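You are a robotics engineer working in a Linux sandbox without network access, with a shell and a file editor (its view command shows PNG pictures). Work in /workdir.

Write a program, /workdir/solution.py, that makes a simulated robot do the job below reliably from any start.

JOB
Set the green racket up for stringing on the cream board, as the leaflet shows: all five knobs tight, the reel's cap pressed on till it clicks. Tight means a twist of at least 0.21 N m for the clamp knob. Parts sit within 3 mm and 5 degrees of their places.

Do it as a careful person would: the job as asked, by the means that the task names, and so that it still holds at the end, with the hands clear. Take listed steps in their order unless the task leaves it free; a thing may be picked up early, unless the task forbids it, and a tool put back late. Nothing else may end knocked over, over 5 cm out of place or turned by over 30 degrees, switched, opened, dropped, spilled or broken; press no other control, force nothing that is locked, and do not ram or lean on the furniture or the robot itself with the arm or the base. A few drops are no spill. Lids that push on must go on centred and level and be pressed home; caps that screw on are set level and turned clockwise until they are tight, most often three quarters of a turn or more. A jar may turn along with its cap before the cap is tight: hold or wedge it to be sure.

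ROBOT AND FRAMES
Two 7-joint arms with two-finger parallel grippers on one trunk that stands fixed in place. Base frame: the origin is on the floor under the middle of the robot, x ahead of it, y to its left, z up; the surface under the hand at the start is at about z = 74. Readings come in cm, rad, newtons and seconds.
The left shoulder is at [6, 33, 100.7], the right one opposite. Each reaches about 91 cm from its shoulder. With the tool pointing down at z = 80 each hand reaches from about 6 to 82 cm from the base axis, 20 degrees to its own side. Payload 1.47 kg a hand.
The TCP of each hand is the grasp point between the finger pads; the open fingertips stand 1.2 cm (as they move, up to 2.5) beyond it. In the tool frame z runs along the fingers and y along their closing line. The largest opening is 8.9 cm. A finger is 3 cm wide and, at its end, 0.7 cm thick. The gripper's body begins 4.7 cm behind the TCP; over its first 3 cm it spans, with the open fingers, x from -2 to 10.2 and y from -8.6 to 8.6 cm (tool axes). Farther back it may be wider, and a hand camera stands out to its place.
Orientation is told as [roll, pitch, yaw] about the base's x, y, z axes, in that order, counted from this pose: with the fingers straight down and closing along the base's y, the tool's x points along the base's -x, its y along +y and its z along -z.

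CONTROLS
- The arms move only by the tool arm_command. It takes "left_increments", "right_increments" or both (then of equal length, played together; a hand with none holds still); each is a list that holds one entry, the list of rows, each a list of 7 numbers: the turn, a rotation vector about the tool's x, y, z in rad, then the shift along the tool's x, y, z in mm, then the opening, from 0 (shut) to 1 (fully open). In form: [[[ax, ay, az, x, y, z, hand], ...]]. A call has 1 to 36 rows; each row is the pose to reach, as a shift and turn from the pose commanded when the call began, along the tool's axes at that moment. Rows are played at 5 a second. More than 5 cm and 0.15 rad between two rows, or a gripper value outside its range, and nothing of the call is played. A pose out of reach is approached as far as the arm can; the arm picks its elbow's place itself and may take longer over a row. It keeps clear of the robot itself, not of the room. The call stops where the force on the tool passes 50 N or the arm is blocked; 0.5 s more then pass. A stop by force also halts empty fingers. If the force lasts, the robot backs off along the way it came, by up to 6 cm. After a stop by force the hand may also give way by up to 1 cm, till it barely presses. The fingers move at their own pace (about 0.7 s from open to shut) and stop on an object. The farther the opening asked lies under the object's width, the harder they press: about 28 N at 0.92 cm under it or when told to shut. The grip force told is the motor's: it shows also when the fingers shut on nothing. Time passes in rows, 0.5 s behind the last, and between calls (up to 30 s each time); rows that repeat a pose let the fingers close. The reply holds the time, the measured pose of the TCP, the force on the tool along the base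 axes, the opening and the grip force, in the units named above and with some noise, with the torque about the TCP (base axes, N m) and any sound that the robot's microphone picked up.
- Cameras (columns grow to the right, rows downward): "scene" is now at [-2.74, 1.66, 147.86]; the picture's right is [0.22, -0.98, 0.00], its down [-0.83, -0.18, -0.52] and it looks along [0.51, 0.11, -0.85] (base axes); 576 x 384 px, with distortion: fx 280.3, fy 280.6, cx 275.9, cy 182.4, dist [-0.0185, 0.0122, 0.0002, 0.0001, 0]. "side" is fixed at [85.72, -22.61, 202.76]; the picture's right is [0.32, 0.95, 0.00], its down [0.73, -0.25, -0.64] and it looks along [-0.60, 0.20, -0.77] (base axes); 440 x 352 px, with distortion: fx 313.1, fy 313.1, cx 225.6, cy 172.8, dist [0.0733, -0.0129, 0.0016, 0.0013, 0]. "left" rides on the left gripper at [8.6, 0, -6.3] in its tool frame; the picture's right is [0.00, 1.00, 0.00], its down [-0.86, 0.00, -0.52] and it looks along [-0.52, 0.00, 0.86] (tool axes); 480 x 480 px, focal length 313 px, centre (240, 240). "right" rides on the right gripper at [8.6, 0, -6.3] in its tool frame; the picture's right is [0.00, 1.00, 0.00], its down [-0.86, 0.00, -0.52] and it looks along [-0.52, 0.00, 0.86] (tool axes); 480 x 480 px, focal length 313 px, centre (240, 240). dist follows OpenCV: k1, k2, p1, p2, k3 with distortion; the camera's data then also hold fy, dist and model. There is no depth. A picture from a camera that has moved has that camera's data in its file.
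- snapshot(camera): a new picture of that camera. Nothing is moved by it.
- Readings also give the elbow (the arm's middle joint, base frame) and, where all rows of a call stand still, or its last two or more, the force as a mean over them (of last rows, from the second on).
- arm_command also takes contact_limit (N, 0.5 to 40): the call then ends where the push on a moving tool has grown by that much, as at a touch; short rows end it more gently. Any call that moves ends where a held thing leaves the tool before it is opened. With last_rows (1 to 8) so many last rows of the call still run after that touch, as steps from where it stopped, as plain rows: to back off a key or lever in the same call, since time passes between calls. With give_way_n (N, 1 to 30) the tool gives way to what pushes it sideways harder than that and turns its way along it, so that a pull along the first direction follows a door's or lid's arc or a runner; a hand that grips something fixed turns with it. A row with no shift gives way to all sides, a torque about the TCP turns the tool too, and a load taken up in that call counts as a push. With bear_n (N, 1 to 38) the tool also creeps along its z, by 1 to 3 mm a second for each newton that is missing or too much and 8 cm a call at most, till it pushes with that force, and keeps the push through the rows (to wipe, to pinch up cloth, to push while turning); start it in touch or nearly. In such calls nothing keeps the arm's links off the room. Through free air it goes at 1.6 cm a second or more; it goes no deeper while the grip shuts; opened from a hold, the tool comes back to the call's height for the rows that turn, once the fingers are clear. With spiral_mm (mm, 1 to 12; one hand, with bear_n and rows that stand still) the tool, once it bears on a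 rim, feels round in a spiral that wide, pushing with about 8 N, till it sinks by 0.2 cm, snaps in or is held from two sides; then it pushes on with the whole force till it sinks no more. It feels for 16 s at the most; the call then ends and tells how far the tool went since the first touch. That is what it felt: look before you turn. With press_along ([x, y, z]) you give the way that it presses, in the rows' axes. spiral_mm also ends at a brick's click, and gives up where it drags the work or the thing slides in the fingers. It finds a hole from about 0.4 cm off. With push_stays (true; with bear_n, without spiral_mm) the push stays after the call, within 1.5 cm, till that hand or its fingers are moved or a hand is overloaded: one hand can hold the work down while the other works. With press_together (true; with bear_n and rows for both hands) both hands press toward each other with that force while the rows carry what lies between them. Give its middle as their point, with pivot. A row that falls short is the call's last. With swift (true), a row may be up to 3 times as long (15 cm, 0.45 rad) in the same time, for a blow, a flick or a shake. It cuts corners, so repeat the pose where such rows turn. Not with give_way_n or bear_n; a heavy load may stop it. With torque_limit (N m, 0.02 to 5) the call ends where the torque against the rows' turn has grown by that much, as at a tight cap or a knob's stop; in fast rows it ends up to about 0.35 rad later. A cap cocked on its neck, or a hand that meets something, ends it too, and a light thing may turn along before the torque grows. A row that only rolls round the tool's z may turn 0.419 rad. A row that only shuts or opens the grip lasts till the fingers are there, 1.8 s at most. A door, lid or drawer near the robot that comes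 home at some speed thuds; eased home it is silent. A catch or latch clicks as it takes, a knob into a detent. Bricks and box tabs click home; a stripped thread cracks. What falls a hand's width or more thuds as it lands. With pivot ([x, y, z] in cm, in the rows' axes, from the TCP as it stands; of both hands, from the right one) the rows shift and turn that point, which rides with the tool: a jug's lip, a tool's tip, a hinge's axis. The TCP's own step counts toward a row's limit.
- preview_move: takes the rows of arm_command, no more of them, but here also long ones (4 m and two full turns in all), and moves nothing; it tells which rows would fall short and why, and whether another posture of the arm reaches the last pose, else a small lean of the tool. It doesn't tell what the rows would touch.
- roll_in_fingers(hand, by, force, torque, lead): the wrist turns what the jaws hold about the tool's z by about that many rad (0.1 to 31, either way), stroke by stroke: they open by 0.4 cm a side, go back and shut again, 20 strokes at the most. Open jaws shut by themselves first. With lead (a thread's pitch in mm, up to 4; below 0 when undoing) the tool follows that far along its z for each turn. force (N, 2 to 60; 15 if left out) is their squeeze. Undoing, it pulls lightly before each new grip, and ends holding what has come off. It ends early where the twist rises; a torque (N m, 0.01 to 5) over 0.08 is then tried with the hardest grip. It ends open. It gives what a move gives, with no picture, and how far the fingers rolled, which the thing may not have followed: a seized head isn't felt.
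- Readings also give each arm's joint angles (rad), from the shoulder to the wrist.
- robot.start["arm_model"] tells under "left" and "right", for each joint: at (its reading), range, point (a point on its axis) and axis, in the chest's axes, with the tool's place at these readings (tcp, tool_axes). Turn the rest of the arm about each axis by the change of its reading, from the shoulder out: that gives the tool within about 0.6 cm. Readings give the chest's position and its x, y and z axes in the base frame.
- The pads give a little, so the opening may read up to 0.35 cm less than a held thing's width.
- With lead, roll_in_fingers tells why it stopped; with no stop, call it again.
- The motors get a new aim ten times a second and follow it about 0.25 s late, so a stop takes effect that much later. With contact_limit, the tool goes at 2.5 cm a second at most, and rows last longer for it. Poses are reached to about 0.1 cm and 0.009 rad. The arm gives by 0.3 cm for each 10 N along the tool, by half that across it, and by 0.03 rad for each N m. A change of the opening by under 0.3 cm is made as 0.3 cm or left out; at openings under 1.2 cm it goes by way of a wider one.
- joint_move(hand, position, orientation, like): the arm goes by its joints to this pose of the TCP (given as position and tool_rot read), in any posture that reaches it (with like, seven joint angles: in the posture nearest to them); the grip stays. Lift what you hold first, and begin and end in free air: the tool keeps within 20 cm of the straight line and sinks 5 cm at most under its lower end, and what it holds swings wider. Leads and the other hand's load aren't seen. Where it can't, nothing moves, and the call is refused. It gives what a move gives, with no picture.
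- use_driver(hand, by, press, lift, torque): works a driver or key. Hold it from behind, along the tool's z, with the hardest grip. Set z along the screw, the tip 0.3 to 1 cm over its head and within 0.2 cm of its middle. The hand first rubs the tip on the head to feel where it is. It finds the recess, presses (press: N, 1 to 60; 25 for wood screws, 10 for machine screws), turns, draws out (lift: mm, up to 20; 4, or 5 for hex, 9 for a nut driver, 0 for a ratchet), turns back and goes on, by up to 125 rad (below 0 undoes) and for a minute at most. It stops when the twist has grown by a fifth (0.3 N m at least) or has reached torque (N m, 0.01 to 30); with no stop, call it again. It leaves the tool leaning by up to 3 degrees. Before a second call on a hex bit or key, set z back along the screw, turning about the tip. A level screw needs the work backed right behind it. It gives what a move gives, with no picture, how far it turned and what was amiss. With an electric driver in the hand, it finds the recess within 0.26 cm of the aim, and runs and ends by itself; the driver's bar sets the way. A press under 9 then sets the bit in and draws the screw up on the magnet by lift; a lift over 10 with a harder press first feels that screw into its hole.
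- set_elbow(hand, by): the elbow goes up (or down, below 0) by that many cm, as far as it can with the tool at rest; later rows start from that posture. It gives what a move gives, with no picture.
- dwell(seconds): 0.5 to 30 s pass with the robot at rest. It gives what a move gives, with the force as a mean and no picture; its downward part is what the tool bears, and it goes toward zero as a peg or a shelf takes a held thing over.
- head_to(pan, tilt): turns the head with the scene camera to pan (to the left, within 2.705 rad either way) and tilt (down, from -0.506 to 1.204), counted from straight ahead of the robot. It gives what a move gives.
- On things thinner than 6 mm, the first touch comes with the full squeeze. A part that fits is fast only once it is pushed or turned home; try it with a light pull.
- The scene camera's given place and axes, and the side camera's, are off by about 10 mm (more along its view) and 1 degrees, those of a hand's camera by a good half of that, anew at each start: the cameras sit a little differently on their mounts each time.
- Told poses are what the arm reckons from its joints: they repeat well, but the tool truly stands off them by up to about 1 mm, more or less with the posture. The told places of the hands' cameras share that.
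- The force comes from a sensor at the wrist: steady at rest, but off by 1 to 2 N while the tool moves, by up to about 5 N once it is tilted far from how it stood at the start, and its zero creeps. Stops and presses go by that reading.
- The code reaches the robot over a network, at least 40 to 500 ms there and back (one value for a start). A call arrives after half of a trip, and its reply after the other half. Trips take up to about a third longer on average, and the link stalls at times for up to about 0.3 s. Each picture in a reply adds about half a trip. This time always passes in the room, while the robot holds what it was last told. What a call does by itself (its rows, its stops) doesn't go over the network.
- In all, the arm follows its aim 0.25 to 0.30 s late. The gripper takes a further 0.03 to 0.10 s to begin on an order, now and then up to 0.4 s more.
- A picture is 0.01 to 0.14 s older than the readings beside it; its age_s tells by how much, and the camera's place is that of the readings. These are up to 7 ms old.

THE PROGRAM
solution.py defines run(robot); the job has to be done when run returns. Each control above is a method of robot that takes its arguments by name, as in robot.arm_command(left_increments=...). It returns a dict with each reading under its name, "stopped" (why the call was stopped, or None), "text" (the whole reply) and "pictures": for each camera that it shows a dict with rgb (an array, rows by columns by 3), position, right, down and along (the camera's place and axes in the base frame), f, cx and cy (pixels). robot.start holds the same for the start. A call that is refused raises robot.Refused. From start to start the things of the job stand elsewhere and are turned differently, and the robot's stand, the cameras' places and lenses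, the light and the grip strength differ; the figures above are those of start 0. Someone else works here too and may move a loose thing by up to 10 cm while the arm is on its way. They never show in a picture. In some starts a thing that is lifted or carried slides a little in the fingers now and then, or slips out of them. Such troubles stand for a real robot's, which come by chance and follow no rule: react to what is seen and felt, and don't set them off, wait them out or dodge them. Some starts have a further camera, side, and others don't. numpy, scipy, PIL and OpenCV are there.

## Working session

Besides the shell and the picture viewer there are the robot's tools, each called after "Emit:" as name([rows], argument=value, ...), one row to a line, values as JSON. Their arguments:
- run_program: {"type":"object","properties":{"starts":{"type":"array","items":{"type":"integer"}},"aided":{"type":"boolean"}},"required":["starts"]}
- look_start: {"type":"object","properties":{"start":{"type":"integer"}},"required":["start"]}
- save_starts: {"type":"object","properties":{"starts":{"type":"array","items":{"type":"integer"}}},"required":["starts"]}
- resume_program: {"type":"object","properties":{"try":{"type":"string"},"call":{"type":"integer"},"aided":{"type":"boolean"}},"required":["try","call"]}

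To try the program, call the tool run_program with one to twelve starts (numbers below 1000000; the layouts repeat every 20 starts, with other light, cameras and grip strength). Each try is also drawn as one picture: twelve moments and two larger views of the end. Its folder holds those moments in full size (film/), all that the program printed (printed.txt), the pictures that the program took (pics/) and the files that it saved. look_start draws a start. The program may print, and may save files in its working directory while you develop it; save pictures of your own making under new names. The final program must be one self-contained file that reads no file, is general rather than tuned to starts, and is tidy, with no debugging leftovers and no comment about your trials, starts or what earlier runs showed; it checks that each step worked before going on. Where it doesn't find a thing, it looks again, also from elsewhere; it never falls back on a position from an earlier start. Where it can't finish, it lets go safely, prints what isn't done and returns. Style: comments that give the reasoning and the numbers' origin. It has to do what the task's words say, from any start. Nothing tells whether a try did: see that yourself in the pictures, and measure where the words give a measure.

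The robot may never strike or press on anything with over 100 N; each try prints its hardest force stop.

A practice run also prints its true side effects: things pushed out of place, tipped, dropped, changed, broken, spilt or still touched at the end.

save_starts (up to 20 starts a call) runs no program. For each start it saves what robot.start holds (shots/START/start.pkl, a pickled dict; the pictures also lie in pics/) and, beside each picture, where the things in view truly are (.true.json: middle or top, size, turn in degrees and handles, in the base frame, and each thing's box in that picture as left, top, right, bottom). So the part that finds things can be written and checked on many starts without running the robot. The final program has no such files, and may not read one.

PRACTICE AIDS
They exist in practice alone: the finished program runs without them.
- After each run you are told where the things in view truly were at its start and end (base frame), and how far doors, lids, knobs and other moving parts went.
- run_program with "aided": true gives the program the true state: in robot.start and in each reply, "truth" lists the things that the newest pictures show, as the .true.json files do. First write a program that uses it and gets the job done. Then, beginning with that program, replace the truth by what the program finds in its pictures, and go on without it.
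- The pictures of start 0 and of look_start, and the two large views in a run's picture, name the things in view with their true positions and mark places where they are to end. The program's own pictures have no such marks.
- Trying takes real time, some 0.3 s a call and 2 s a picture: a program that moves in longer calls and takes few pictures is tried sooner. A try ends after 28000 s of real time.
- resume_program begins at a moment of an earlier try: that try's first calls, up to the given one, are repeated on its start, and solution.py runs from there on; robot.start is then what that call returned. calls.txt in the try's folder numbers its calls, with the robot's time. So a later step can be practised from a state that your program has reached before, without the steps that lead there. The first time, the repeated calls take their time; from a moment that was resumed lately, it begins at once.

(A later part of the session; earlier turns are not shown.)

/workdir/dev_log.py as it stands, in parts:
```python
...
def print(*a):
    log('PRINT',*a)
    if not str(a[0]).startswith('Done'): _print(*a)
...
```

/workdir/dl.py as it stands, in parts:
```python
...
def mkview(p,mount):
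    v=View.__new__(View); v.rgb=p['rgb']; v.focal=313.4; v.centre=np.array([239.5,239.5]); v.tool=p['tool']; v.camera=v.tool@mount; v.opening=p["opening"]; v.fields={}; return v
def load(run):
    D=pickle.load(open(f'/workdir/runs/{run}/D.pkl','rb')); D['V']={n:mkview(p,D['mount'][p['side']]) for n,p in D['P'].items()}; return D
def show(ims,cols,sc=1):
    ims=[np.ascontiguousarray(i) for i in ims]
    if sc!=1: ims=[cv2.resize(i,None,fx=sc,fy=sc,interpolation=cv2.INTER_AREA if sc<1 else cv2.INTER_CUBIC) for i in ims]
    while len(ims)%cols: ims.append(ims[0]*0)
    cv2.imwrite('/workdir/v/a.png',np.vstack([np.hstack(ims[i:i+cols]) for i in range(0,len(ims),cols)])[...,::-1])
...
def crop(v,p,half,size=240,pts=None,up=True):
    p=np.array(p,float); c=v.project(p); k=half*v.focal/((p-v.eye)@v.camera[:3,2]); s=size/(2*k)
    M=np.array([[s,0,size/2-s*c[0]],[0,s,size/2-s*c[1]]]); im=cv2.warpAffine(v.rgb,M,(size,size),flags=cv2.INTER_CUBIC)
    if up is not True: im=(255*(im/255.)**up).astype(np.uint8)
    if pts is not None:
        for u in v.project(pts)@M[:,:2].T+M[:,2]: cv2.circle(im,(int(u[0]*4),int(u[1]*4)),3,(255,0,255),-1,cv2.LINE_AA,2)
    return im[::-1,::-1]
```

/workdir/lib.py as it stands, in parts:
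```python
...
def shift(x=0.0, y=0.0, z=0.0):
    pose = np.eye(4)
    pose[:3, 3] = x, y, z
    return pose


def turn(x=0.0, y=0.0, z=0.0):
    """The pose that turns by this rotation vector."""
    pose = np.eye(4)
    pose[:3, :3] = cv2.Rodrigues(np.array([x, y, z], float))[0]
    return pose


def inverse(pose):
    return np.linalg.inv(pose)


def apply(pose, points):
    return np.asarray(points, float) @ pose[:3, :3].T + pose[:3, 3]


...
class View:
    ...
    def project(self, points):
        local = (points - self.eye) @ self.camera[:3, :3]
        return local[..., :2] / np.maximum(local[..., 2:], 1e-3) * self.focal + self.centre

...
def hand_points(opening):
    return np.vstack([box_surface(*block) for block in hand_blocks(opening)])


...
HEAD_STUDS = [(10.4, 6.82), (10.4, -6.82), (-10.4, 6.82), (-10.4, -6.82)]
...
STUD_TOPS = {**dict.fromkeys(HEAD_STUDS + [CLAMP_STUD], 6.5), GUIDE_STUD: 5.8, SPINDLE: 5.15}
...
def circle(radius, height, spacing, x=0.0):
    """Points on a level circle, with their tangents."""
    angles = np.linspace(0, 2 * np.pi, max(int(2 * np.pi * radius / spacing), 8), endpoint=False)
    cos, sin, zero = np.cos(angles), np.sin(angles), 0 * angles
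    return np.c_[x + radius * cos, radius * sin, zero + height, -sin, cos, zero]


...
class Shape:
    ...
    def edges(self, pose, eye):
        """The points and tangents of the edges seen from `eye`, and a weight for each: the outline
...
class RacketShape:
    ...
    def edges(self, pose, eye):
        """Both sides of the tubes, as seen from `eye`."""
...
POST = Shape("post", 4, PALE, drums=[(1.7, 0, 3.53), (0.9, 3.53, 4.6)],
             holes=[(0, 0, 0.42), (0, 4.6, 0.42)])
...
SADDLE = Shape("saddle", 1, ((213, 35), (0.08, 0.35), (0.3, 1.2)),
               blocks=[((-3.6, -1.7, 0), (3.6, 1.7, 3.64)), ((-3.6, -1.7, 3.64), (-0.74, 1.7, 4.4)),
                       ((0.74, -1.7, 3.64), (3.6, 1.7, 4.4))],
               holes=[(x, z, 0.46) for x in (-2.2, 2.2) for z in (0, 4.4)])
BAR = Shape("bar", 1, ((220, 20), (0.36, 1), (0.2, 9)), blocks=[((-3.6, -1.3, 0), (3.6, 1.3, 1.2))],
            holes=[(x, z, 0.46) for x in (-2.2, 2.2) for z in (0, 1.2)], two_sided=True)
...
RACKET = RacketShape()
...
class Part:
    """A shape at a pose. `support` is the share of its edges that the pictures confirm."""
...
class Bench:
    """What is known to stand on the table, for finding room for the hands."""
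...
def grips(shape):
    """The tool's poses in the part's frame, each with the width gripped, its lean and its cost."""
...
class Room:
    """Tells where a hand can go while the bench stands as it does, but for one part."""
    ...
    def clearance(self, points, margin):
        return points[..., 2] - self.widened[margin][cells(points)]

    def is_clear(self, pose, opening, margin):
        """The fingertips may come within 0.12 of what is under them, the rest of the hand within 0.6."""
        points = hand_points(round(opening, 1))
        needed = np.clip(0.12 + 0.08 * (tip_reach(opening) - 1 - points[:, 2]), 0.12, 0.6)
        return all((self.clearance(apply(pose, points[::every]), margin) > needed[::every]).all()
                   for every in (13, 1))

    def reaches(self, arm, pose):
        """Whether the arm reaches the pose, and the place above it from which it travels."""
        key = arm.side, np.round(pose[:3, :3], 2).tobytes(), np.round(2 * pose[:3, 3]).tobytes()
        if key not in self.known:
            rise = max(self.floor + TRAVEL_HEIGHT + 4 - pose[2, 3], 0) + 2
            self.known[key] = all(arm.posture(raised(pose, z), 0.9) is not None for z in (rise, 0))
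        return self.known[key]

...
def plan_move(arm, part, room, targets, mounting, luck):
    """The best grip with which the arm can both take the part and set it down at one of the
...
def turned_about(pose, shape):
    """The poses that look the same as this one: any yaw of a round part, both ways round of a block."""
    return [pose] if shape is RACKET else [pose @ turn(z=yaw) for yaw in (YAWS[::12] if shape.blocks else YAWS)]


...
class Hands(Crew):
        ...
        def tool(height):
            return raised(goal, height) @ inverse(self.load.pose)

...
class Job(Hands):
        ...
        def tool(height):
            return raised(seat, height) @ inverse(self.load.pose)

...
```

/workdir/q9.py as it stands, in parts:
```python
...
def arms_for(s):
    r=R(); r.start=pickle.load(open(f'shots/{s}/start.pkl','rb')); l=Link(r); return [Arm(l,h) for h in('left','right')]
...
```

```bash
cd /workdir; cat src/45_seeing.py; cat dl.py; tail -32 runs/016_start0/log.txt | cut -c1-260
```

```text
# --------------------------------------------------------------- fitting shapes to pictures

class Part:
    """A shape at a pose. `support` is the share of its edges that the pictures confirm."""

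    def __init__(self, shape, pose, support=1.0):
        self.shape, self.pose, self.support = shape, pose, support
        self.merit = 1.0        # how sure it is that this is the part
        self.is_inspected = False

    @property
    def centre(self):
        return apply(self.pose, self.shape.middle)

    @property
    def skin(self):
        return apply(self.pose, self.shape.skin)


def find_edges(view, points, tangents, radius):
    """Looks up to `radius` pixels across each expected edge for the nearest clear one. Gives the
    pixels, the normals, how far off the edge was found and how clear it is (0 to 1)."""
    pixels, normals = view.across(points, tangents)
    step = max(0.5, radius / 12)
    offsets = step * np.arange(-int(radius / step) - 2, int(radius / step) + 3)
    probes = pixels[:, None] + normals[:, None] * offsets[:, None]
    along = normals[:, None, ::-1] * (1, -1)
    before, after = sample(view.smooth, probes - along), sample(view.smooth, probes + along)
    colours = (before + after + sample(view.smooth, probes)) / 3
    change = np.sqrt(((colours[:, 2:] - colours[:, :-2]) ** 2).mean(2)) / (2 * step)
    rows, middle = np.arange(len(points)), change[:, 1:-1]
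    strength = middle / (colours[:, 2:-2].mean(2) + 12)
    lengthwise = np.sqrt(((after - before)[:, 2:-2] ** 2).mean(2)) / 2
    clear = strength ** 2 / (strength ** 2 + FAINT_EDGE ** 2) * middle ** 2 / (middle ** 2 + 2 * lengthwise ** 2 + 1e-6)
    clear *= (middle >= change[:, :-2]) & (middle > change[:, 2:])
    best = (clear * strength ** 0.25 * np.exp(-(offsets[2:-2] / radius) ** 2)).argmax(1)
    low, peak, high = (change[rows, best + k] for k in range(3))
    between = np.clip((high - low) / np.maximum(4 * peak - 2 * low - 2 * high, 1e-6), -0.5, 0.5)
    return pixels, normals, offsets[best + 2] + step * between, clear[rows, best]


# How firmly a fit is held to its first guess along and about x, y and z, in pixels for a cm or a rad.
FREE, ON_LEVEL = (0.3, 0.3, 0.3, 1, 1, 1), (0.3, 0.3, 0.3, 1e4, 1e4, 1)
SLIDING = 0.3, 0.3, 1e3, 1e4, 1e4, 1


def refine(shape, pose, views, radii=(0.5, 0.35, 0.25, 0.18, 0.12, 0.12), firmness=FREE, frame=np.eye(4)):
    """Moves the shape till its edges lie on those in the pictures, searching `radii` cm around
    them in turn. The firmness is meant along the axes of `frame`."""
    axes = np.kron(np.eye(2), frame[:3, :3]) * firmness
    moved, firmness = np.zeros(6), axes @ axes.T
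    for radius in radii:
        centre = apply(pose, shape.middle)
        matrix, vector, confirmed, expected = firmness.copy(), -firmness @ moved, 0.0, 1e-6
        for view in views:
            points, tangents, weights = shape.edges(pose, view.eye)
            seen = view.sees(points)
            if seen.sum() < min(0.25 * len(seen), 25):
                continue
            points, tangents, weights = points[seen], tangents[seen], weights[seen]
            scale = view.scale(points.mean(0))
            pixels, normals, offsets, clear = find_edges(view, points, tangents, max(radius * scale, 1.5))
            # How many pixels an edge moves along its normal when its point moves by a cm.
            depth = (points - view.eye) @ view.camera[:3, 2]
            pull = np.c_[view.focal * normals, -((pixels - view.centre) * normals).sum(1)] / depth[:, None]
            pull = pull @ view.camera[:3, :3].T
            slope = np.c_[pull, np.cross(points - centre, pull)]
            # Edges count less the farther off they are found: they may belong to something else.
            trust = weights * clear / (1 + (offsets / max(0.6 * radius * scale, 0.7)) ** 2) ** 2
            matrix += slope.T @ (slope * trust[:, None])
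            vector += slope.T @ (offsets * trust)
            confirmed += weights @ (clear * np.exp(-(offsets / (0.7 + 0.05 * scale)) ** 2 / 2))
            expected += weights.sum()
        step = np.linalg.solve(matrix, vector)
        moved += step
        pose = shift(*(centre + step[:3])) @ turn(*step[3:]) @ shift(*-centre) @ pose
    return Part(shape, pose, confirmed / expected)


def edge_scores(shape, pose, offsets, views, spacing):
    """How well the shape's edges match the pictures at each of these small shifts of the pose."""
    centre = apply(pose, shape.middle)
    total, count = np.zeros(len(offsets)), np.zeros(len(offsets))
    for view in views:
        middles = view.project(centre + offsets)
        seen = sample(view.free, middles)
        if not seen.any():
            continue
        points, tangents, weights = shape.edges(pose, view.eye)
        pixels, normals = view.across(points, tangents)
        doubled = np.c_[normals[:, 0] ** 2 - normals[:, 1] ** 2, 2 * normals.prod(1)] * weights[:, None]
        probes = (middles - view.project(centre)).astype(np.float32)[:, None] + pixels.astype(np.float32)
        found = sample(view.edge_field(0.6 * spacing * view.scale(centre)), probes)
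        total += seen * (found.reshape(len(offsets), -1) @ doubled.ravel().astype(np.float32)) / weights.sum()
        count += seen
    return total / (count + 0.5)


def attitudes(shape, upright_only):
    """Orientations in which the shape may lie, close enough together for `refine` to take over."""
    if shape.blocks:
        faces = [turn(), turn(x=np.pi)][:2 - shape.two_sided]
        faces += [] if upright_only else [turn(x=np.pi / 2), turn(y=np.pi / 2)]
        return [turn(z=yaw) @ face for face in faces for yaw in np.arange(0, 2 * np.pi, np.pi / 16)
                if yaw < np.pi or abs(face[2, 2]) < 0.5]
    tilts = [0, np.pi] if upright_only else span(0, np.pi, np.pi / 8)
    return [turn(z=yaw) @ turn(y=lean) for lean in tilts if lean < 1.6 or not shape.two_sided
            for yaw in np.linspace(0, 2 * np.pi, int(16 * np.sin(lean)) + 1, endpoint=False)]


def stands_out(part, views):
    """How much more of the part's colour there is within its outline than just outside it."""
    shares = []
    for view in views:
        points, _, weights = part.shape.edges(part.pose, view.eye)
        if view.sees(points).mean() > 0.6:
            pixels, middle = view.project(points), view.project(part.centre)
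            hull = cv2.convexHull(pixels.astype(np.float32))[:, 0]
            around = hull + unit(hull - middle) * 0.35 * view.scale(part.centre)
            inner, outer = (painted(sample(view.hsv, where), part.shape.colour).mean()
                            for where in (middle + 0.75 * (hull - middle), around))
            shares.append(inner - outer * (part.shape is not POST))     # the table is as pale as a post
    return np.mean(shares) if shares else 0.0


def polish(part, views):
    """Fits again while that helps, also upside down, and sets level what is nearly so."""
    shape = part.shape
    for _ in range(4):
        flipped = part.pose @ shift(z=shape.height) @ turn(x=np.pi)
        fits = [refine(shape, pose, views) for pose in (part.pose, flipped)[:2 - shape.two_sided]]
        # The saddle's slot shows only faintly: where the pictures leave it open, upright is likelier.
        before, part = part.support, max(fits + [part], key=lambda fit: fit.support + 0.02 * fit.pose[2, 2])
        if part.support < before + 0.01:
            break
    if shape.two_sided and part.pose[2, 2] < 0:
        part.pose = part.pose @ shift(z=shape.height) @ turn(x=np.pi)
    if tilt(part.pose) * shape.reach < 0.2:         # less than the fit can tell
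        level = shift(*part.centre) @ turn(z=heading(part.pose[:3, 0])) @ shift(*-shape.middle)
        part = refine(shape, level, views, (0.18, 0.12, 0.12), ON_LEVEL)
    if shape.drums:     # any turn about its axis is the same: take the one that makes y level
        part.pose = part.pose @ turn(z=heading(part.pose[2, :2]) if tilt(part.pose) > 0.01 else 0)
    return part


def search(shape, seed, views, floor):
    """The best fit of the shape with its middle near `seed`. Most parts stand upright, so other
    attitudes are tried only if that does not fit well."""
    spacing = 0.3 if shape.reach < 3.2 else 0.4
    offsets = spacing * grid(range(-3, 4), range(-3, 4), range(-3, 4))
    best = Part(shape, shift(*seed), 0.0)
    for upright_only in (True, False):
        guesses = []
        for attitude in attitudes(shape, upright_only):
            pose = shift(*seed) @ attitude @ shift(*-shape.middle)
            lift = max(floor + 2 * spacing - (shape.skin @ pose[2, :3] + pose[2, 3]).min(), 0)
            scores = edge_scores(shape, raised(pose, lift), offsets, views, spacing)
            guesses.append((scores.max(), shift(*offsets[scores.argmax()]) @ raised(pose, lift)))
        for _, pose in sorted(guesses, key=lambda guess: -guess[0])[:2 if upright_only else 5]:
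            best = max(best, refine(shape, pose, views, (0.7, 0.5, 0.5, 0.35, 0.25, 0.18, 0.12)),
                       key=lambda part: part.support)
        if best.support > 0.4:
            best = polish(best, views)
        if best.support > 0.72:
            break
    return best


def peaks(values, radius, least):
    """The cells of a map that are higher than `least` and than all cells within `radius`."""
    top = cv2.dilate(values, cv2.getStructuringElement(cv2.MORPH_ELLIPSE, (2 * radius + 1,) * 2))
    cells = np.argwhere((values >= top) & (values > least))
    return cells[np.argsort(-values[tuple(cells.T)])]


def colour_seeds(shape, views, middle, radius, floor):
    """Places at which the pictures agree on a spot of the shape's colour and about its size."""
    step = 0.4
    xs, ys, zs = span(-radius, radius, step), span(-radius, radius, step), floor + span(0.4, 7.6, 0.6)
    points = grid(middle[0] + xs, middle[1] + ys, zs).reshape(len(xs), len(ys), len(zs), 3)
    total, count = 0.0, 0.0
    for view in views:
        mask = painted(view.hsv, shape.colour).astype(np.float32) * view.free
        size = 0.5 * shape.reach * view.scale(middle)
        spots = cv2.GaussianBlur(mask, (0, 0), size) - cv2.GaussianBlur(mask, (0, 0), 3 * size)
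        values = sample(np.dstack([spots * view.free, view.free]), view.project(points))
        total, count = total + values[..., 0], count + values[..., 1]
    votes = (total / (count + 0.5) * (count > 1.5)).astype(np.float32)
    return [points[i, j, votes[i, j].argmax()] for i, j in peaks(votes.max(2), 4, 0.12)]


def edge_seeds(shape, views, middle, radius, floor, upright_only):
    """Places at which the shape's edges match. The posts are nearly as pale as the table, so
    their colour does not give them away."""
    step, cells = 0.4, 20
    tiles = int(np.ceil(2 * radius / (cells * step)))
    ticks = step * (np.arange(cells) - (cells - 1) / 2)
    offsets = grid(ticks, ticks, [0, 0.4, 0.8])
    scores = np.zeros((tiles * cells, tiles * cells), np.float32)
    places = np.zeros(scores.shape + (3,))
    poses = [turn()] if upright_only else [turn(z=yaw) @ turn(y=np.pi / 2) for yaw in np.arange(12) * np.pi / 6]
    for (i, j), attitude in itertools.product(np.ndindex(tiles, tiles), poses):
        centre = np.r_[middle[:2] + cells * step * (np.array([i, j]) - (tiles - 1) / 2),
                       floor - ((shape.skin - shape.middle) @ attitude[2, :3]).min()]
        found = edge_scores(shape, shift(*centre) @ attitude @ shift(*-shape.middle), offsets, views, step)
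        found, tile = found.reshape(cells, cells, 3), np.s_[i * cells:(i + 1) * cells, j * cells:(j + 1) * cells]
        better = found.max(2) > scores[tile]
        scores[tile][better] = found.max(2)[better]
        places[tile][better] = (centre + offsets).reshape(cells, cells, 3, 3)[better, found.argmax(2)[better]]
    return [places[i, j] for i, j in peaks(scores, 5, 0.15)]


def is_believable(part, views):
    """On cloths, shadows and the racket's cone the support reaches 0.68 at most, and only with a
    contrast under 0.6. The saddle's grey differs least from that of a shadow."""
    part.merit = part.support * stands_out(part, views) + 0.12 * (part.shape is SADDLE)
    return part.support > 0.55 and part.merit > 0.42


def find_racket(views, height):
    """The racket's best fit at about this height."""
    points, green, seen = level(height), 0.0, 0.0
    for view in views:
        values = sample(np.dstack([painted(view.hsv, GREEN) * view.free, view.free]), view.project(points))
        values *= unit(view.eye - points)[..., 2:] > 0.4
        green, seen = green + values[..., 0], seen + values[..., 1]
    pose = overlay(green / (seen + 0.5), PRINT, height, 0.9)
    return refine(RACKET, pose, views, (1.0, 0.8, 0.6, 0.5, 0.35, 0.25, 0.18, 0.12))
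from lib import *
import pickle,time,glob
np.set_printoptions(precision=2,suppress=True,linewidth=170)
TR=pickle.load(open('/workdir/truth.pkl','rb'))
def mkview(p,mount):
    v=View.__new__(View); v.rgb=p['rgb']; v.focal=313.4; v.centre=np.array([239.5,239.5]); v.tool=p['tool']; v.camera=v.tool@mount; v.opening=p["opening"]; v.fields={}; return v
def load(run):
    D=pickle.load(open(f'/workdir/runs/{run}/D.pkl','rb')); D['V']={n:mkview(p,D['mount'][p['side']]) for n,p in D['P'].items()}; return D
def show(ims,cols,sc=1):
    ims=[np.ascontiguousarray(i) for i in ims]
    if sc!=1: ims=[cv2.resize(i,None,fx=sc,fy=sc,interpolation=cv2.INTER_AREA if sc<1 else cv2.INTER_CUBIC) for i in ims]
    while len(ims)%cols: ims.append(ims[0]*0)
    cv2.imwrite('/workdir/v/a.png',np.vstack([np.hstack(ims[i:i+cols]) for i in range(0,len(ims),cols)])[...,::-1])
def grey(a,k=1): return np.repeat(np.clip(a*k*255,0,255).astype(np.uint8)[...,None],3,2)
def crop(v,p,half,size=240,pts=None,up=True):
    p=np.array(p,float); c=v.project(p); k=half*v.focal/((p-v.eye)@v.camera[:3,2]); s=size/(2*k)
    M=np.array([[s,0,size/2-s*c[0]],[0,s,size/2-s*c[1]]]); im=cv2.warpAffine(v.rgb,M,(size,size),flags=cv2.INTER_CUBIC)
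    if up is not True: im=(255*(im/255.)**up).astype(np.uint8)
    if pts is not None:
        for u in v.project(pts)@M[:,:2].T+M[:,2]: cv2.circle(im,(int(u[0]*4),int(u[1]*4)),3,(255,0,255),-1,cv2.LINE_AA,2)
    return im[::-1,::-1]
214/58    confirm v 29 sup0.82 d(tool) [0.01 0.01 0.  ] rot [-0. -0. -0.]
221/58  taken [  3.2  -31.52   9.43] F[ 0.  -0.2  0.1] T[0.02 0.01 0.  ] w3.4/27.3  
227/58    check_load v 30 sup0.69 d(tool) [-0.04 -0.   -0.  ] rot [-0.   -0.01 -0.  ]
227/58    check_load v 30 sup0.67 d(tool) [-0. -0. -0.] rot [-0. -0.  0.]
238/58    feel True short 1.49 [-10.39   6.85   0.99] F[ 0.  -0.3  0.2] T[0.03 0.   0.01] w3.4/27.3 stopped in row 27 (right h
256/58    bear 8.0 {'spiral_mm': 4.0} [-10.44   6.79  -0.21] F[-1.4 -3.   9.8] T[-0.09 -0.11 -0.04] w3.4/28.1   []
261/58    fit_on v 31 sup0.64 d(tool) [-0.05 -0.03 -0.  ] rot [-0. -0. -0.]
261/58 == post (-10.4, -6.82)
275/59 plan  right post[ 40.4 -32.7  75.6]t90m0.54 cost3.7 tilt0.57/1.05 open4.7 sweep0.5 tip [0.08 0.02 1.61] goal [35.    6.   76.16]
285/59    confirm v 35 sup0.76 d(tool) [-0.03  0.03  0.01] rot [0. 0. 0.]
294/59  taken [  5.87 -41.05  11.05] F[-0.2 -0.3 -0.5] T[ 0.05 -0.03  0.  ] w3.37/27.6  
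294/59 PRINT Trying again with a post: joint_move was refused: it found no way there; nothing moved
303/59    check_load v 36 sup0.76 d(tool) [-0.08 -0.    0.09] rot [-0.    0.03 -0.  ]
303/59    check_load v 36 sup0.75 d(tool) [-0. -0. -0.] rot [-0.  0. -0.]
306/59    feel True short 0.39 [ 14.8  -47.19  -0.61] F[-0.3 -0.6  1.2] T[0.11 0.07 0.03] w3.37/27.9 stopped in row 13 (right 
323/60 plan  left post[ 47.1 -36.1  75.6]t90m1.00 cost3.7 tilt1.04/0.52 open5.2 sweep4.2 tip [0.43 0.   1.54] goal [25.98  4.59 76.16]
329/60 PRINT Trying again with a post: no clear way was found for the left arm
351/69 survey [ 47.08 -36.06  75.57] [40, 41, 42, 43, 44] saddle[56.3 55.9 77. ]t0m0.71 bar[52.5 63.  75.4]t0m0.91 knob[29.8 52.6 75. ]t0m0.65 reel[29.7 63.2 75.5]t0m0.61 ring[47.4 57.2 75.3]t0m0.93 cap[44.5 69.6 75.8]t0m0.62 pad[ 26.7 -14.9  75.2]t0m0.85 pad[
370/69 plan  left post[ 47.1 -36.1  75.6]t90m0.69 cost3.6 tilt0.79/0.79 open5.2 sweep1.3 tip [-0.14 -0.    1.75] goal [25.98  4.59 76.16]
375/70 PRINT Trying again with a post: no clear way was found for the left arm
396/77 survey [ 47.09 -36.05  75.59] [48, 49, 50, 51, 52] saddle[56.3 55.9 77. ]t0m0.71 bar[52.5 63.  75.4]t0m0.91 knob[29.8 52.6 75. ]t0m0.65 reel[29.7 63.2 75.5]t0m0.61 ring[47.4 57.2 75.3]t0m0.93 cap[44.5 69.6 75.8]t0m0.62 pad[ 26.7 -14.9  75.2]t0m0.85 pad[
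415/78 plan  left post[ 47.1 -36.1  75.6]t90m0.68 cost3.6 tilt1.05/0.52 open5.2 sweep4.2 tip [0.43 0.   1.54] goal [25.98  4.59 76.16]
419/78 PRINT Trying again with a post: no clear way was found for the left arm
439/86 survey [ 47.08 -36.06  75.56] [56, 57, 58, 59, 60] saddle[56.3 55.9 77. ]t0m0.71 bar[52.5 63.  75.4]t0m0.91 knob[29.8 52.6 75. ]t0m0.65 reel[29.7 63.2 75.5]t0m0.61 ring[47.4 57.2 75.3]t0m0.93 cap[44.5 69.6 75.8]t0m0.62 pad[ 26.7 -14.9  75.2]t0m0.85 pad[
458/87 plan  left post[ 47.1 -36.   75.6]t90m0.67 cost3.6 tilt1.04/0.52 open5.2 sweep4.2 tip [0.43 0.   1.54] goal [25.98  4.59 76.16]
462/87 PRINT Trying again with a post: no clear way was found for the left arm
483/97 survey [ 47.06 -36.04  75.56] [64, 65, 66, 67, 68] saddle[56.3 55.9 77. ]t0m0.71 bar[52.5 63.  75.4]t0m0.91 knob[29.8 52.6 75. ]t0m0.65 reel[29.7 63.2 75.5]t0m0.61 ring[47.4 57.2 75.3]t0m0.93 cap[44.5 69.6 75.8]t0m0.62 pad[ 26.7 -14.9  75.2]t0m0.85 pad[
503/97 plan  left post[ 47.1 -36.1  75.6]t90m0.69 cost3.6 tilt0.78/0.79 open5.2 sweep1.3 tip [0.14 0.   1.47] goal [25.98  4.59 76.16]
507/98 PRINT Trying again with a post: no clear way was found for the left arm
529/106 survey [ 47.07 -36.05  75.59] [72, 73, 74, 75, 76] saddle[56.3 55.9 77. ]t0m0.71 bar[52.5 63.  75.4]t0m0.91 knob[29.8 52.6 75. ]t0m0.65 reel[29.7 63.2 75.5]t0m0.61 ring[47.4 57.2 75.3]t0m0.93 cap[44.5 69.6 75.8]t0m0.62 pad[ 26.7 -14.9  75.2]t0m0.85 pad
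529/106 PRINT Stopped: a post could not be mounted
542/106 end
```

```bash
cd /workdir; grep -n "== racket\|== bar\|racket" runs/016_start14/log.txt | head -20 | cut -c1-200; awk '/== bar/{p=1} p' runs/016_start14/log.txt | cut -c1-230 | head -50
```

```text
5:137/44 racket (array([ 80.97, -28.28,  77.04]), array([ 0., -0.,  0.]), np.float64(0.75))
63:469/55 plan  right racket[ 81.  -28.3  77. ]t0m1.00 cost0.8 tilt0.40/0.40 open2.5 sweep0.0 tip [ 0.27 19.88 -0.72] goal [59.2   2.02 80.13]
69:532/55    racket_misfit v 45 sup0.43 d(tool) [ 0.04 -0.19  1.15] rot [-0.02  0.02 -0.  ]
70:552/59 racket (array([59.36,  1.92, 80.23]), array([0.02, 0.01, 0.  ]), np.float64(0.69))
72:552/59 PRINT The racket is not seated yet; it is off by [0.57 0.17 0.71]
73:552/59 plan  left racket[59.4  1.9 80.2]t1m1.00 cost0.2 tilt0.02/0.00 open2.5 sweep0.0 tip [ 0.   19.75 -0.78] goal [59.2   2.02 80.13]
80:616/59    racket_misfit v 55 sup0.71 d(tool) [0.   0.03 0.17] rot [0. 0. 0.]
82:616/59 == bar (0.0, 32.25)
616/59 == bar (0.0, 32.25)
616/60 plan  left bar[77.5 52.9 75.3]t0m0.86 cost1.4 tilt0.26/0.26 open4.4 sweep2.1 tip [0.04 0.   0.75] goal [56.   63.   74.03]
629/60    confirm v 58 sup0.92 d(tool) [-0.06  0.01  0.02] rot [-0.  0. -0.]
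638/60  taken [19.06 50.74  9.47] F[-0.2  0.5 -1.1] T[-0.07 -0.04  0.  ] w2.59/27.8  
644/60    check_load v 59 sup0.93 d(tool) [-0.05  0.    0.01] rot [ 0. -0.  0.]
644/60    check_load v 59 sup0.88 d(tool) [-0.  0. -0.] rot [0. 0. 0.]
648/60    feel True short 0.49 [-2.24 61.19 -2.16] F[ 0.1  0.6 -1.1] T[-0.1  -0.01  0.02] w2.59/27.7 stopped in row 13 (left h
651/61 plan  left bar[56.1 63.1 74.6]t0m1.00 cost0.0 tilt0.00/0.00 open4.4 sweep1.6 tip [0.  0.  0.2] goal [56.   63.   74.03]
662/61    confirm v 60 sup0.91 d(tool) [0.05 0.01 0.  ] rot [0. 0. 0.]
670/61  taken [-2.25 61.25  9.47] F[-0.1  0.8 -1.8] T[-0.12  0.    0.  ] w2.59/27.6  
674/61    check_load v 61 sup0.92 d(tool) [-0.07  0.    0.1 ] rot [ 0. -0.  0.]
674/61    check_load v 61 sup0.86 d(tool) [0. 0. 0.] rot [0. 0. 0.]
679/61    feel True short 0.6 [-2.23 61.16 -2.05] F[-0.2  0.5 -0.9] T[-0.06 -0.05  0.  ] w2.59/27.4 stopped in row 13 (left h
682/62 plan  left bar[56.1 63.1 74.6]t0m1.00 cost0.0 tilt0.00/0.00 open4.4 sweep1.6 tip [0.  0.  0.2] goal [56.   63.   74.03]
691/62    confirm v 62 sup0.88 d(tool) [0.02 0.01 0.  ] rot [-0.  0. -0.]
700/62  taken [-2.17 61.19  9.48] F[-0.3  0.2 -1.9] T[-0.02 -0.04  0.01] w2.59/28.1  
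704/62    check_load v 63 sup0.90 d(tool) [-0.09  0.    0.09] rot [0. 0. 0.]
704/62    check_load v 63 sup0.84 d(tool) [0. 0. 0.] rot [0. 0. 0.]
708/62    feel True short 0.61 [-2.28 61.09 -2.04] F[ 0.   0.3 -0.9] T[-0.08 -0.03 -0.01] w2.59/27.7 stopped in row 12 (left h
711/63 plan  left bar[56.  63.  74.6]t0m1.00 cost0.0 tilt0.00/0.00 open4.4 sweep1.6 tip [0.  0.  0.2] goal [56.   63.   74.03]
721/63    confirm v 64 sup0.90 d(tool) [-0.03 -0.    0.  ] rot [0.   0.   0.01]
730/63  taken [-2.25 61.04  9.5 ] F[-0.2  0.7 -1.4] T[-0.11 -0.03  0.  ] w2.59/27.9  
734/63    check_load v 65 sup0.92 d(tool) [-0.08  0.    0.11] rot [0. 0. 0.]
734/63    check_load v 65 sup0.82 d(tool) [0. 0. 0.] rot [0. 0. 0.]
738/63    feel True short 0.5 [-2.26 61.07 -2.15] F[ 0.1  0.8 -0.5] T[-0.04  0.    0.01] w2.59/28.4 stopped in row 12 (left h
740/64 plan  left bar[56.  63.  74.6]t0m1.00 cost0.0 tilt0.00/0.00 open4.4 sweep1.6 tip [0.  0.  0.2] goal [56.   63.   74.03]
750/64    confirm v 66 sup0.91 d(tool) [ 0.1  -0.01  0.  ] rot [ 0.  0. -0.]
758/64  taken [-2.31 61.14  9.45] F[-0.1  0.7 -1.2] T[-0.1  -0.02  0.01] w2.59/28.3  
762/64    check_load v 67 sup0.93 d(tool) [-0.06  0.    0.11] rot [0. 0. 0.]
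762/64    check_load v 67 sup0.81 d(tool) [0. 0. 0.] rot [0. 0. 0.]
766/64    feel True short 0.5 [-2.21 61.06 -2.15] F[-0.3  0.5 -0.6] T[-0.07 -0.02  0.03] w2.59/27.5 stopped in row 12 (left h
769/65 plan  left bar[56.1 63.  74.6]t0m1.00 cost0.0 tilt0.00/0.00 open4.4 sweep1.6 tip [0.  0.  0.2] goal [56.   63.   74.03]
780/65    confirm v 68 sup0.89 d(tool) [0.11 0.01 0.  ] rot [-0.   -0.    0.01]
790/65  taken [-2.28 61.22  9.39] F[-0.1  0.5 -2. ] T[-0.06 -0.02  0.01] w2.59/27.7  
793/65    check_load v 69 sup0.92 d(tool) [-0.08  0.    0.09] rot [0. 0. 0.]
793/65    check_load v 69 sup0.85 d(tool) [0. 0. 0.] rot [0. 0. 0.]
797/65    feel True short 0.61 [-2.29 61.12 -2.04] F[ 0.2  0.5 -0.4] T[-0.09 -0.02  0.01] w2.59/28.0 stopped in row 12 (left h
800/66 plan  left bar[56.  63.  74.6]t0m1.00 cost0.0 tilt0.00/0.00 open4.4 sweep1.6 tip [0.  0.  0.2] goal [56.   63.   74.03]
812/66    confirm v 70 sup0.90 d(tool) [ 0.01 -0.01  0.  ] rot [0.   0.   0.01]
819/66  taken [-2.27 61.1   9.47] F[ 0.2  0.5 -2. ] T[-0.08  0.03 -0.01] w2.59/27.9  
823/66    check_load v 71 sup0.91 d(tool) [-0.07  0.    0.09] rot [0. 0. 0.]
823/66    check_load v 71 sup0.85 d(tool) [0. 0. 0.] rot [0. 0. 0.]
828/66    feel True short 0.58 [-2.23 61.14 -2.07] F[ 0.1  0.9 -0.8] T[-0.09  0.    0.  ] w2.59/28.6 stopped in row 13 (left h
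831/67 plan  left bar[56.1 63.  74.6]t0m1.00 cost0.0 tilt0.00/0.00 open4.4 sweep1.6 tip [0.  0.  0.2] goal [56.   63.   74.03]
841/67    confirm v 72 sup0.90 d(tool) [-0.02 -0.    0.  ] rot [-0.  0. -0.]
850/68 STOP arm_command stopped in row 4 (left hand): the held thing left the tool; the commanded pose is now the measured one
850/68 PRINT Trying again with a bar: the left arm was held up on its way
875/72 survey [56.08 62.93 87.07] [73, 74, 75, 76, 77] knob[81.3 48.2 75.6]t0m0.70 reel[66.4 48.6 76.1]t15m0.69 ring[78.3 29.9 74.3]t0m0.83 pad[ 54.2 -47.   74.5]t0m0.87 pad[ 67.1 -47.9  74.4]t0m0.85 pad[ 48.9 -22.6  75.2]t0m0.84 
875/73 plan  left bar[56.3 63.5 74.5]t0m0.86 cost0.2 tilt0.00/0.00 open4.4 sweep1.6 tip [0.   0.   0.35] goal [53.   21.   76.13]
892/73    confirm v 78 sup0.95 d(tool) [-0.06  0.02  0.  ] rot [0. 0. 0.]
```

```bash
cd /workdir; ls runs/016_start14 | head -20; ls runs/016_start14/film; sed -n 63,81p runs/016_start14/log.txt | cut -c1-250; tail -12 runs/016_start14/log.txt | cut -c1-200; cat q9.py; ls shots/14
```

```text
calls.txt
film
film.png
log.txt
pics
printed.txt
solution.py
v000.pkl
v001.pkl
v002.pkl
v003.pkl
v004.pkl
v005.pkl
v006.pkl
v007.pkl
v008.pkl
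v009.pkl
v010.pkl
v011.pkl
v012.pkl
00_0s.png
01_25s.png
02_90s.png
03_114s.png
04_162s.png
05_251s.png
06_312s.png
07_453s.png
08_564s.png
09_695s.png
10_952s.png
11_1014s.png
469/55 plan  right racket[ 81.  -28.3  77. ]t0m1.00 cost0.8 tilt0.40/0.40 open2.5 sweep0.0 tip [ 0.27 19.88 -0.72] goal [59.2   2.02 80.13]
482/55    confirm v 43 sup0.78 d(tool) [-0.    0.01 -0.  ] rot [0. 0. 0.]
492/55  taken [ 21.21 -30.68  10.5 ] F[0.2 0.7 0. ] T[-0.23  0.08 -0.01] w0.7/27.7  
498/55    check_load v 44 sup0.47 d(tool) [ 0.11  0.   -0.45] rot [-0.   -0.06  0.  ]
498/55    check_load v 44 sup0.34 d(tool) [-0.  0.  0.] rot [-0.  0. -0.]
507/55    feel True short 0.85 [-0.18 -0.13  6.32] F[-0.7 -0.6  0.9] T[-0.04  0.12 -0.19] w0.7/28.1 stopped in row 7 (right ha
532/55    racket_misfit v 45 sup0.43 d(tool) [ 0.04 -0.19  1.15] rot [-0.02  0.02 -0.  ]
552/59 racket (array([59.36,  1.92, 80.23]), array([0.02, 0.01, 0.  ]), np.float64(0.69))
552/59 misfit [[0.22, -0.17, 0.13], [0.03, -0.16, -0.11], [0.22, 0.12, 0.41], [0.03, 0.12, 0.17], [0.57, -0.03, 0.71]]
552/59 PRINT The racket is not seated yet; it is off by [0.57 0.17 0.71]
552/59 plan  left racket[59.4  1.9 80.2]t1m1.00 cost0.2 tilt0.02/0.00 open2.5 sweep0.0 tip [ 0.   19.75 -0.78] goal [59.2   2.02 80.13]
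567/59    confirm v 53 sup0.87 d(tool) [ 0.   -0.15  0.  ] rot [0.   0.   0.01]
575/59  taken [-0.09 -0.04 10.18] F[-0.1  0.4 -1.8] T[-0.14 -0.02  0.  ] w0.7/28.0  
579/59    check_load v 54 sup0.93 d(tool) [-0.02 -0.   -0.06] rot [-0.  0. -0.]
579/59    check_load v 54 sup0.91 d(tool) [-0. -0. -0.] rot [-0.  0. -0.]
586/59    feel False short 0.01 [ 0.13 -0.04  5.49] F[-0.4  0.7 -1.5] T[-0.2  -0.06  0.01] w0.7/27.8  
594/59    feel True short 0.33 [ 0.07 -0.02  4.14] F[-0.6  0.4 -0.3] T[-0.31 -0.02  0.03] w0.7/27.8 stopped in row 11 (left ha
616/59    racket_misfit v 55 sup0.71 d(tool) [0.   0.03 0.17] rot [0. 0. 0.]
616/59 misfit [[0.08, -0.01, -0.03], [0.12, -0.01, -0.02], [0.08, -0.07, -0.03], [0.12, -0.07, -0.02], [0.01, -0.04, -0.06]]
968/75  taken [-6.14 19.19  9.41] F[-0.3  0.3 -1.7] T[-0.05 -0.04  0.  ] w2.59/28.3  
976/75    check_load v 83 sup0.91 d(tool) [-0.07  0.    0.09] rot [0. 0. 0.]
976/75    check_load v 83 sup0.84 d(tool) [0. 0. 0.] rot [0. 0. 0.]
980/75    feel True short 0.61 [-5.98 19.18  0.06] F[-0.3  0.4 -0.8] T[-0.06 -0.07  0.01] w2.59/28.4 stopped in row 13 (left h
983/77 plan  left bar[53.  21.  76.7]t0m1.00 cost0.2 tilt0.00/0.00 open4.4 sweep1.6 tip [0.  0.  0.2] goal [53.   21.   76.13]
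992/77    confirm v 84 sup0.80 d(tool) [0.   0.01 0.  ] rot [ 0.  0. -0.]
999/77  taken [-5.96 19.19  9.38] F[-0.4  0.5 -1.9] T[-0.09 -0.05  0.01] w2.59/27.8  
1003/77    check_load v 85 sup0.90 d(tool) [-0.07  0.    0.11] rot [ 0.  0. -0.]
1003/77    check_load v 85 sup0.80 d(tool) [0. 0. 0.] rot [ 0.  0. -0.]
1007/77    feel True short 0.49 [-5.91 19.13 -0.06] F[-0.5  0.5 -0.6] T[-0.06 -0.08  0.01] w2.59/28.0 stopped in row 12 (left h
1010/77 PRINT Stopped: a bar could not be mounted
1014/77 end
# offline: can every part of every layout be planned?
from q3 import *
import types
class R: pass
def arms_for(s):
    r=R(); r.start=pickle.load(open(f'shots/{s}/start.pkl','rb')); l=Link(r); return [Arm(l,h) for h in('left','right')]
luck=lambda n:0
if __name__=='__main__':
  for s in range(20):
    A=arms_for(s); T=TR[s]; g=lambda k:[t for t in T if k in t[0]]
    b=g('board')[0]; B=shift(b[1][0],b[1][1],76.1)@turn(z=np.radians(b[2]+90))@shift(y=-11.2)
    r=g('racket')[0]; Rk=shift(*r[1])@turn(z=np.radians(r[2]+90))@shift(y=-21.4)
    bench=Bench(B,[a.shoulder for a in A]); bench.racket=Part(RACKET,Rk); bench.rest=Rk
    bench.mounted=[Part(POST,shift(*k,0)) for k in HEAD_STUDS]+[Part(SADDLE,shift(0,32.25,0))]
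    t0=time.process_time(); room=Room(bench,bench.racket); out=[]
    for a in A:
        p=plan_move(a,bench.racket,room,[[B@shift(z=4)]],True,luck)
        out.append(None if p is None else (round(p.cost,1),apply(p.grip,(0,0,1.7))[1].round(0),(p.grip[:3,2]).round(2),p.grip[1,0].round()))
    bench.racket=Part(RACKET,B@shift(z=4)); bench.mounted+=[Part(PAD,shift(*k,4.6)) for k in HEAD_STUDS]+[Part(BAR,shift(0,32.25,4.4))]
    room=Room(bench); ks=[]
    for st in HEAD_STUDS+[CLAMP_STUD]:
        kn=Part(KNOB,B@shift(-3,-30,-1.3) if st!=CLAMP_STUD else B@shift(-3,45,-1.3)); o=''
        for a in A:
            p=plan_move(a,kn,room,[turned_about(B@shift(*st,5.55),KNOB)],True,luck)
            if p: o+=f'{a.side[0]}{p.cost:.1f}/{p.sweep:.1f} '
        ks.append(o)
    print(s,out,ks,round(time.process_time()-t0,1))
pics
start.pkl
```

View /workdir/start0/pics/000_side.png

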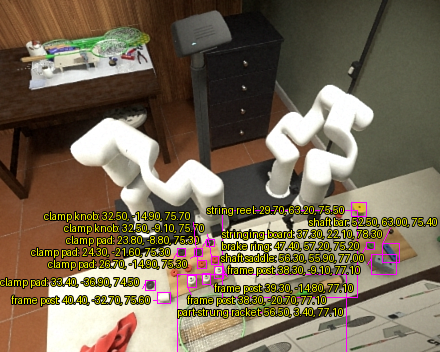

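```bash
cd /workdir; export OMP_NUM_THREADS=1; cat > q10.py <<'E'
from q9 import *
A=arms_for(14)
B=shift(59.2,2.02,76.13)@turn(z=0.016)
bench=Bench(B,[a.shoulder for a in A]); bench.rest=shift(81,-28.3,77); bench.racket=Part(RACKET,B@shift(z=4))
bench.mounted=[Part(POST,shift(*k,0)) for k in HEAD_STUDS]+[Part(SADDLE,shift(0,32.25,0))]
bar=Part(BAR,shift(56,63,74.03)); bench.loose=[bar]
room=Room(bench,bar); seat=B@shift(0,32.25,4.4)
poses,widths,leans,costs=grips(BAR)
for i in np.flatnonzero(leans<.01):
    if abs((inverse(poses[i])@(0,0,0,1))[0])>.01: continue
    T=seat@poses[i]; o=widths[i]+.9
    pts=hand_points(round(o,1)); c=room.clearance(apply(T,pts),.2); k=c.argmin()
    print(widths[i],poses[i][:3,3],poses[i][:2,0],room.is_clear(T,o,.2),room.is_clear(T,widths[i],.2),room.reaches(A[0],T),c.min().round(2),pts[k],apply(inverse(B)@T,pts[k]))
E
python3 q10.py; cat >> dl.py <<'E'
def V(run,n):
    d=pickle.load(open(f'/workdir/runs/{run}/v{n:03d}.pkl','rb')); d['rgb']=cv2.imdecode(d['jpg'],1); v=mkview(d,d['mount']); v.d=d; return v
E
python3 - <<'E'
import sys; sys.path.insert(0,'/workdir')
from dl import *
vs=[V('016_start14',n) for n in (55,56,57,79,81,82)]
B=vs[0].d['board']
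pts=apply(B,[(x,y,4.0) for y in (33.95,35,36,37,38) for x in (-1.2,0,1.2)])
show([crop(v,apply(v.d['board'],(0,35,4)),5,320,pts) for v in vs],3)
E
```

```text
2.6 [0.   0.   2.72] [-1.  0.] False True False -0.55 [-1.25  2.45  2.46] [ 1.25 34.7   4.65]
2.6 [0.   0.   2.87] [-1.  0.] False True False -0.39 [-1.25  2.45  2.46] [ 1.25 34.7   4.81]
2.6 [0.   0.   3.03] [-1.  0.] False True False -0.24 [-1.25  2.45  2.46] [ 1.25 34.7   4.96]
2.6 [0.   0.   3.18] [-1.  0.] False True False -0.08 [-1.25  2.45  2.46] [ 1.25 34.7   5.12]
2.6 [0.   0.   3.34] [-1.  0.] False True False 0.07 [-1.25  2.45  2.46] [ 1.25 34.7   5.27]
2.6 [0.   0.   2.72] [1. 0.] False True True -0.55 [-0.75 -2.45  2.46] [-0.75 34.7   4.65]
2.6 [0.   0.   2.87] [1. 0.] False True True -0.39 [-0.75 -2.45  2.46] [-0.75 34.7   4.81]
2.6 [0.   0.   3.03] [1. 0.] False True True -0.24 [-0.75 -2.45  2.46] [-0.75 34.7   4.96]
2.6 [0.   0.   3.18] [1. 0.] False True True -0.08 [-0.75 -2.45  2.46] [-0.75 34.7   5.12]
2.6 [0.   0.   3.34] [1. 0.] False True True 0.07 [-0.75 -2.45  2.46] [-0.75 34.7   5.27]
7.2 [0.   0.   2.02] [-0.  1.] True True True 2.12 [ 0.   1.5 -2.2] [ 1.5  32.25  8.62]
7.2 [0.   0.   2.18] [-0.  1.] True True True 2.28 [ 0.   1.5 -2.2] [ 1.5  32.25  8.78]
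7.2 [0.   0.   2.33] [-0.  1.] True True True 2.43 [ 0.   1.5 -2.2] [ 1.5  32.25  8.93]
7.2 [0.   0.   2.49] [-0.  1.] True True True 2.59 [ 0.   1.5 -2.2] [ 1.5  32.25  9.09]
7.2 [0.   0.   2.64] [-0.  1.] True True True 2.74 [ 0.   1.5 -2.2] [ 1.5  32.25  9.24]
7.2 [0.   0.   2.02] [ 0. -1.] True True True 2.12 [ 0.  -1.5 -2.2] [ 1.5  32.25  8.62]
7.2 [0.   0.   2.18] [ 0. -1.] True True True 2.28 [ 0.  -1.5 -2.2] [ 1.5  32.25  8.78]
7.2 [0.   0.   2.33] [ 0. -1.] True True True 2.43 [ 0.  -1.5 -2.2] [ 1.5  32.25  8.93]
7.2 [0.   0.   2.49] [ 0. -1.] True True True 2.59 [ 0.  -1.5 -2.2] [ 1.5  32.25  9.09]
7.2 [0.   0.   2.64] [ 0. -1.] True True True 2.74 [ 0.  -1.5 -2.2] [ 1.5  32.25  9.24]
```

View /workdir/v/a.png

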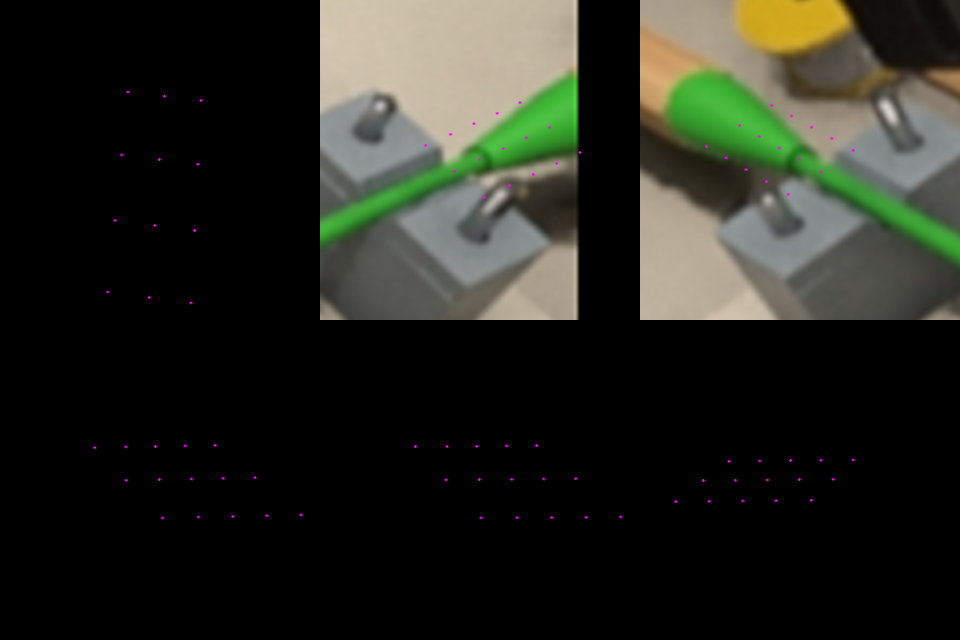

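```bash
cd /workdir; export OMP_NUM_THREADS=1; sed -i '/^poses,widths/,$d' q10.py; cat >> q10.py <<'E'
for yaw in (0,.5,1,1.57,2,2.5):
    bar.pose=shift(56,63,74.03)@turn(z=yaw)
    p=plan_move(A[0],bar,Room(bench,bar),[turned_about(seat,BAR)],True,luck); print(yaw,p and (p.cost,p.width))
print(len(grips(BAR)[0]), STUD_TOPS.get((0.0,32.25)))
E
python3 q10.py; head -5 runs/016_start14/log.txt | cut -c1-900
```

```text
0 (np.float64(0.8), np.float64(7.2))
0.5 (np.float64(0.8), np.float64(7.2))
1 (np.float64(0.8), np.float64(7.2))
1.57 (np.float64(1.75), np.float64(7.2))
2 None
2.5 (np.float64(1.0500000298023224), np.float64(7.2))
2800 None
37/3 calibrated left 6 [59.24  1.94 76.08] 0.0153
59/31 survey [64.47 52.03 76.08] [7, 8, 9, 10, 11] saddle[76.8 64.2 76.8]t10m0.61 bar[77.5 52.9 75.3]t0m0.86 knob[81.3 48.2 75.6]t0m0.70 reel[66.4 48.6 76.1]t15m0.69 ring[78.3 29.9 74.3]t0m0.83 cap[53.7 53.9 74.9]t0m0.71
114/32 calibrated right 5 [59.2   2.02 76.13] 0.017
137/41 survey [ 58.78 -32.    76.13] [17, 18, 19, 20, 21] saddle[76.8 64.2 76.8]t10m0.61 bar[77.5 52.9 75.3]t0m0.86 knob[81.3 48.2 75.6]t0m0.70 reel[66.4 48.6 76.1]t15m0.69 ring[78.3 29.9 74.3]t0m0.83 cap[53.7 53.9 74.9]t0m0.71 post[ 63.3 -19.1  77.1]t0m0.69 post[ 63.3 -24.9  77.1]t0m0.67 post[ 63.3 -30.7  77.1]t0m0.64 post[ 67.7 -39.5  76.7]t24m0.69 pad[ 54.2 -47.   74.5]t0m0.87 pad[ 67.1 -47.9  74.4]t0m0.85 pad[ 48.9 -22.6  75.2]t0m0.84 pad[ 50.4 -16.6  75.2]t0m0.77 knob[ 55.2 -39.   75.7]t0m0.61 knob[ 57.5 -30.7  75.7]t0m0.68 knob[ 57.5 -19.1  75.7]t0m0.66 knob[ 57.5 -24.9  75.7]t0m0.67
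137/44 racket (array([ 80.97, -28.28,  77.04]), array([ 0., -0.,  0.]), np.float64(0.75))
```

```bash
cd /workdir; export OMP_NUM_THREADS=1; python3 - <<'E'
from dl import *
ims=[]
for n in (43,44,54):
    v=V('016_start14',n); im=v.rgb.copy()
    if v.d['load']:
        P=v.tool@v.d['load'][1]; pts,_,_=RACKET.edges(P,v.eye)
        for u in v.project(pts): 
            if abs(u).max()<1e3: cv2.circle(im,(int(u[0]*4),int(u[1]*4)),4,(255,0,255),-1,cv2.LINE_AA,2)
    ims.append(im)
show(ims,3)
E
```

```text
(no output)
```

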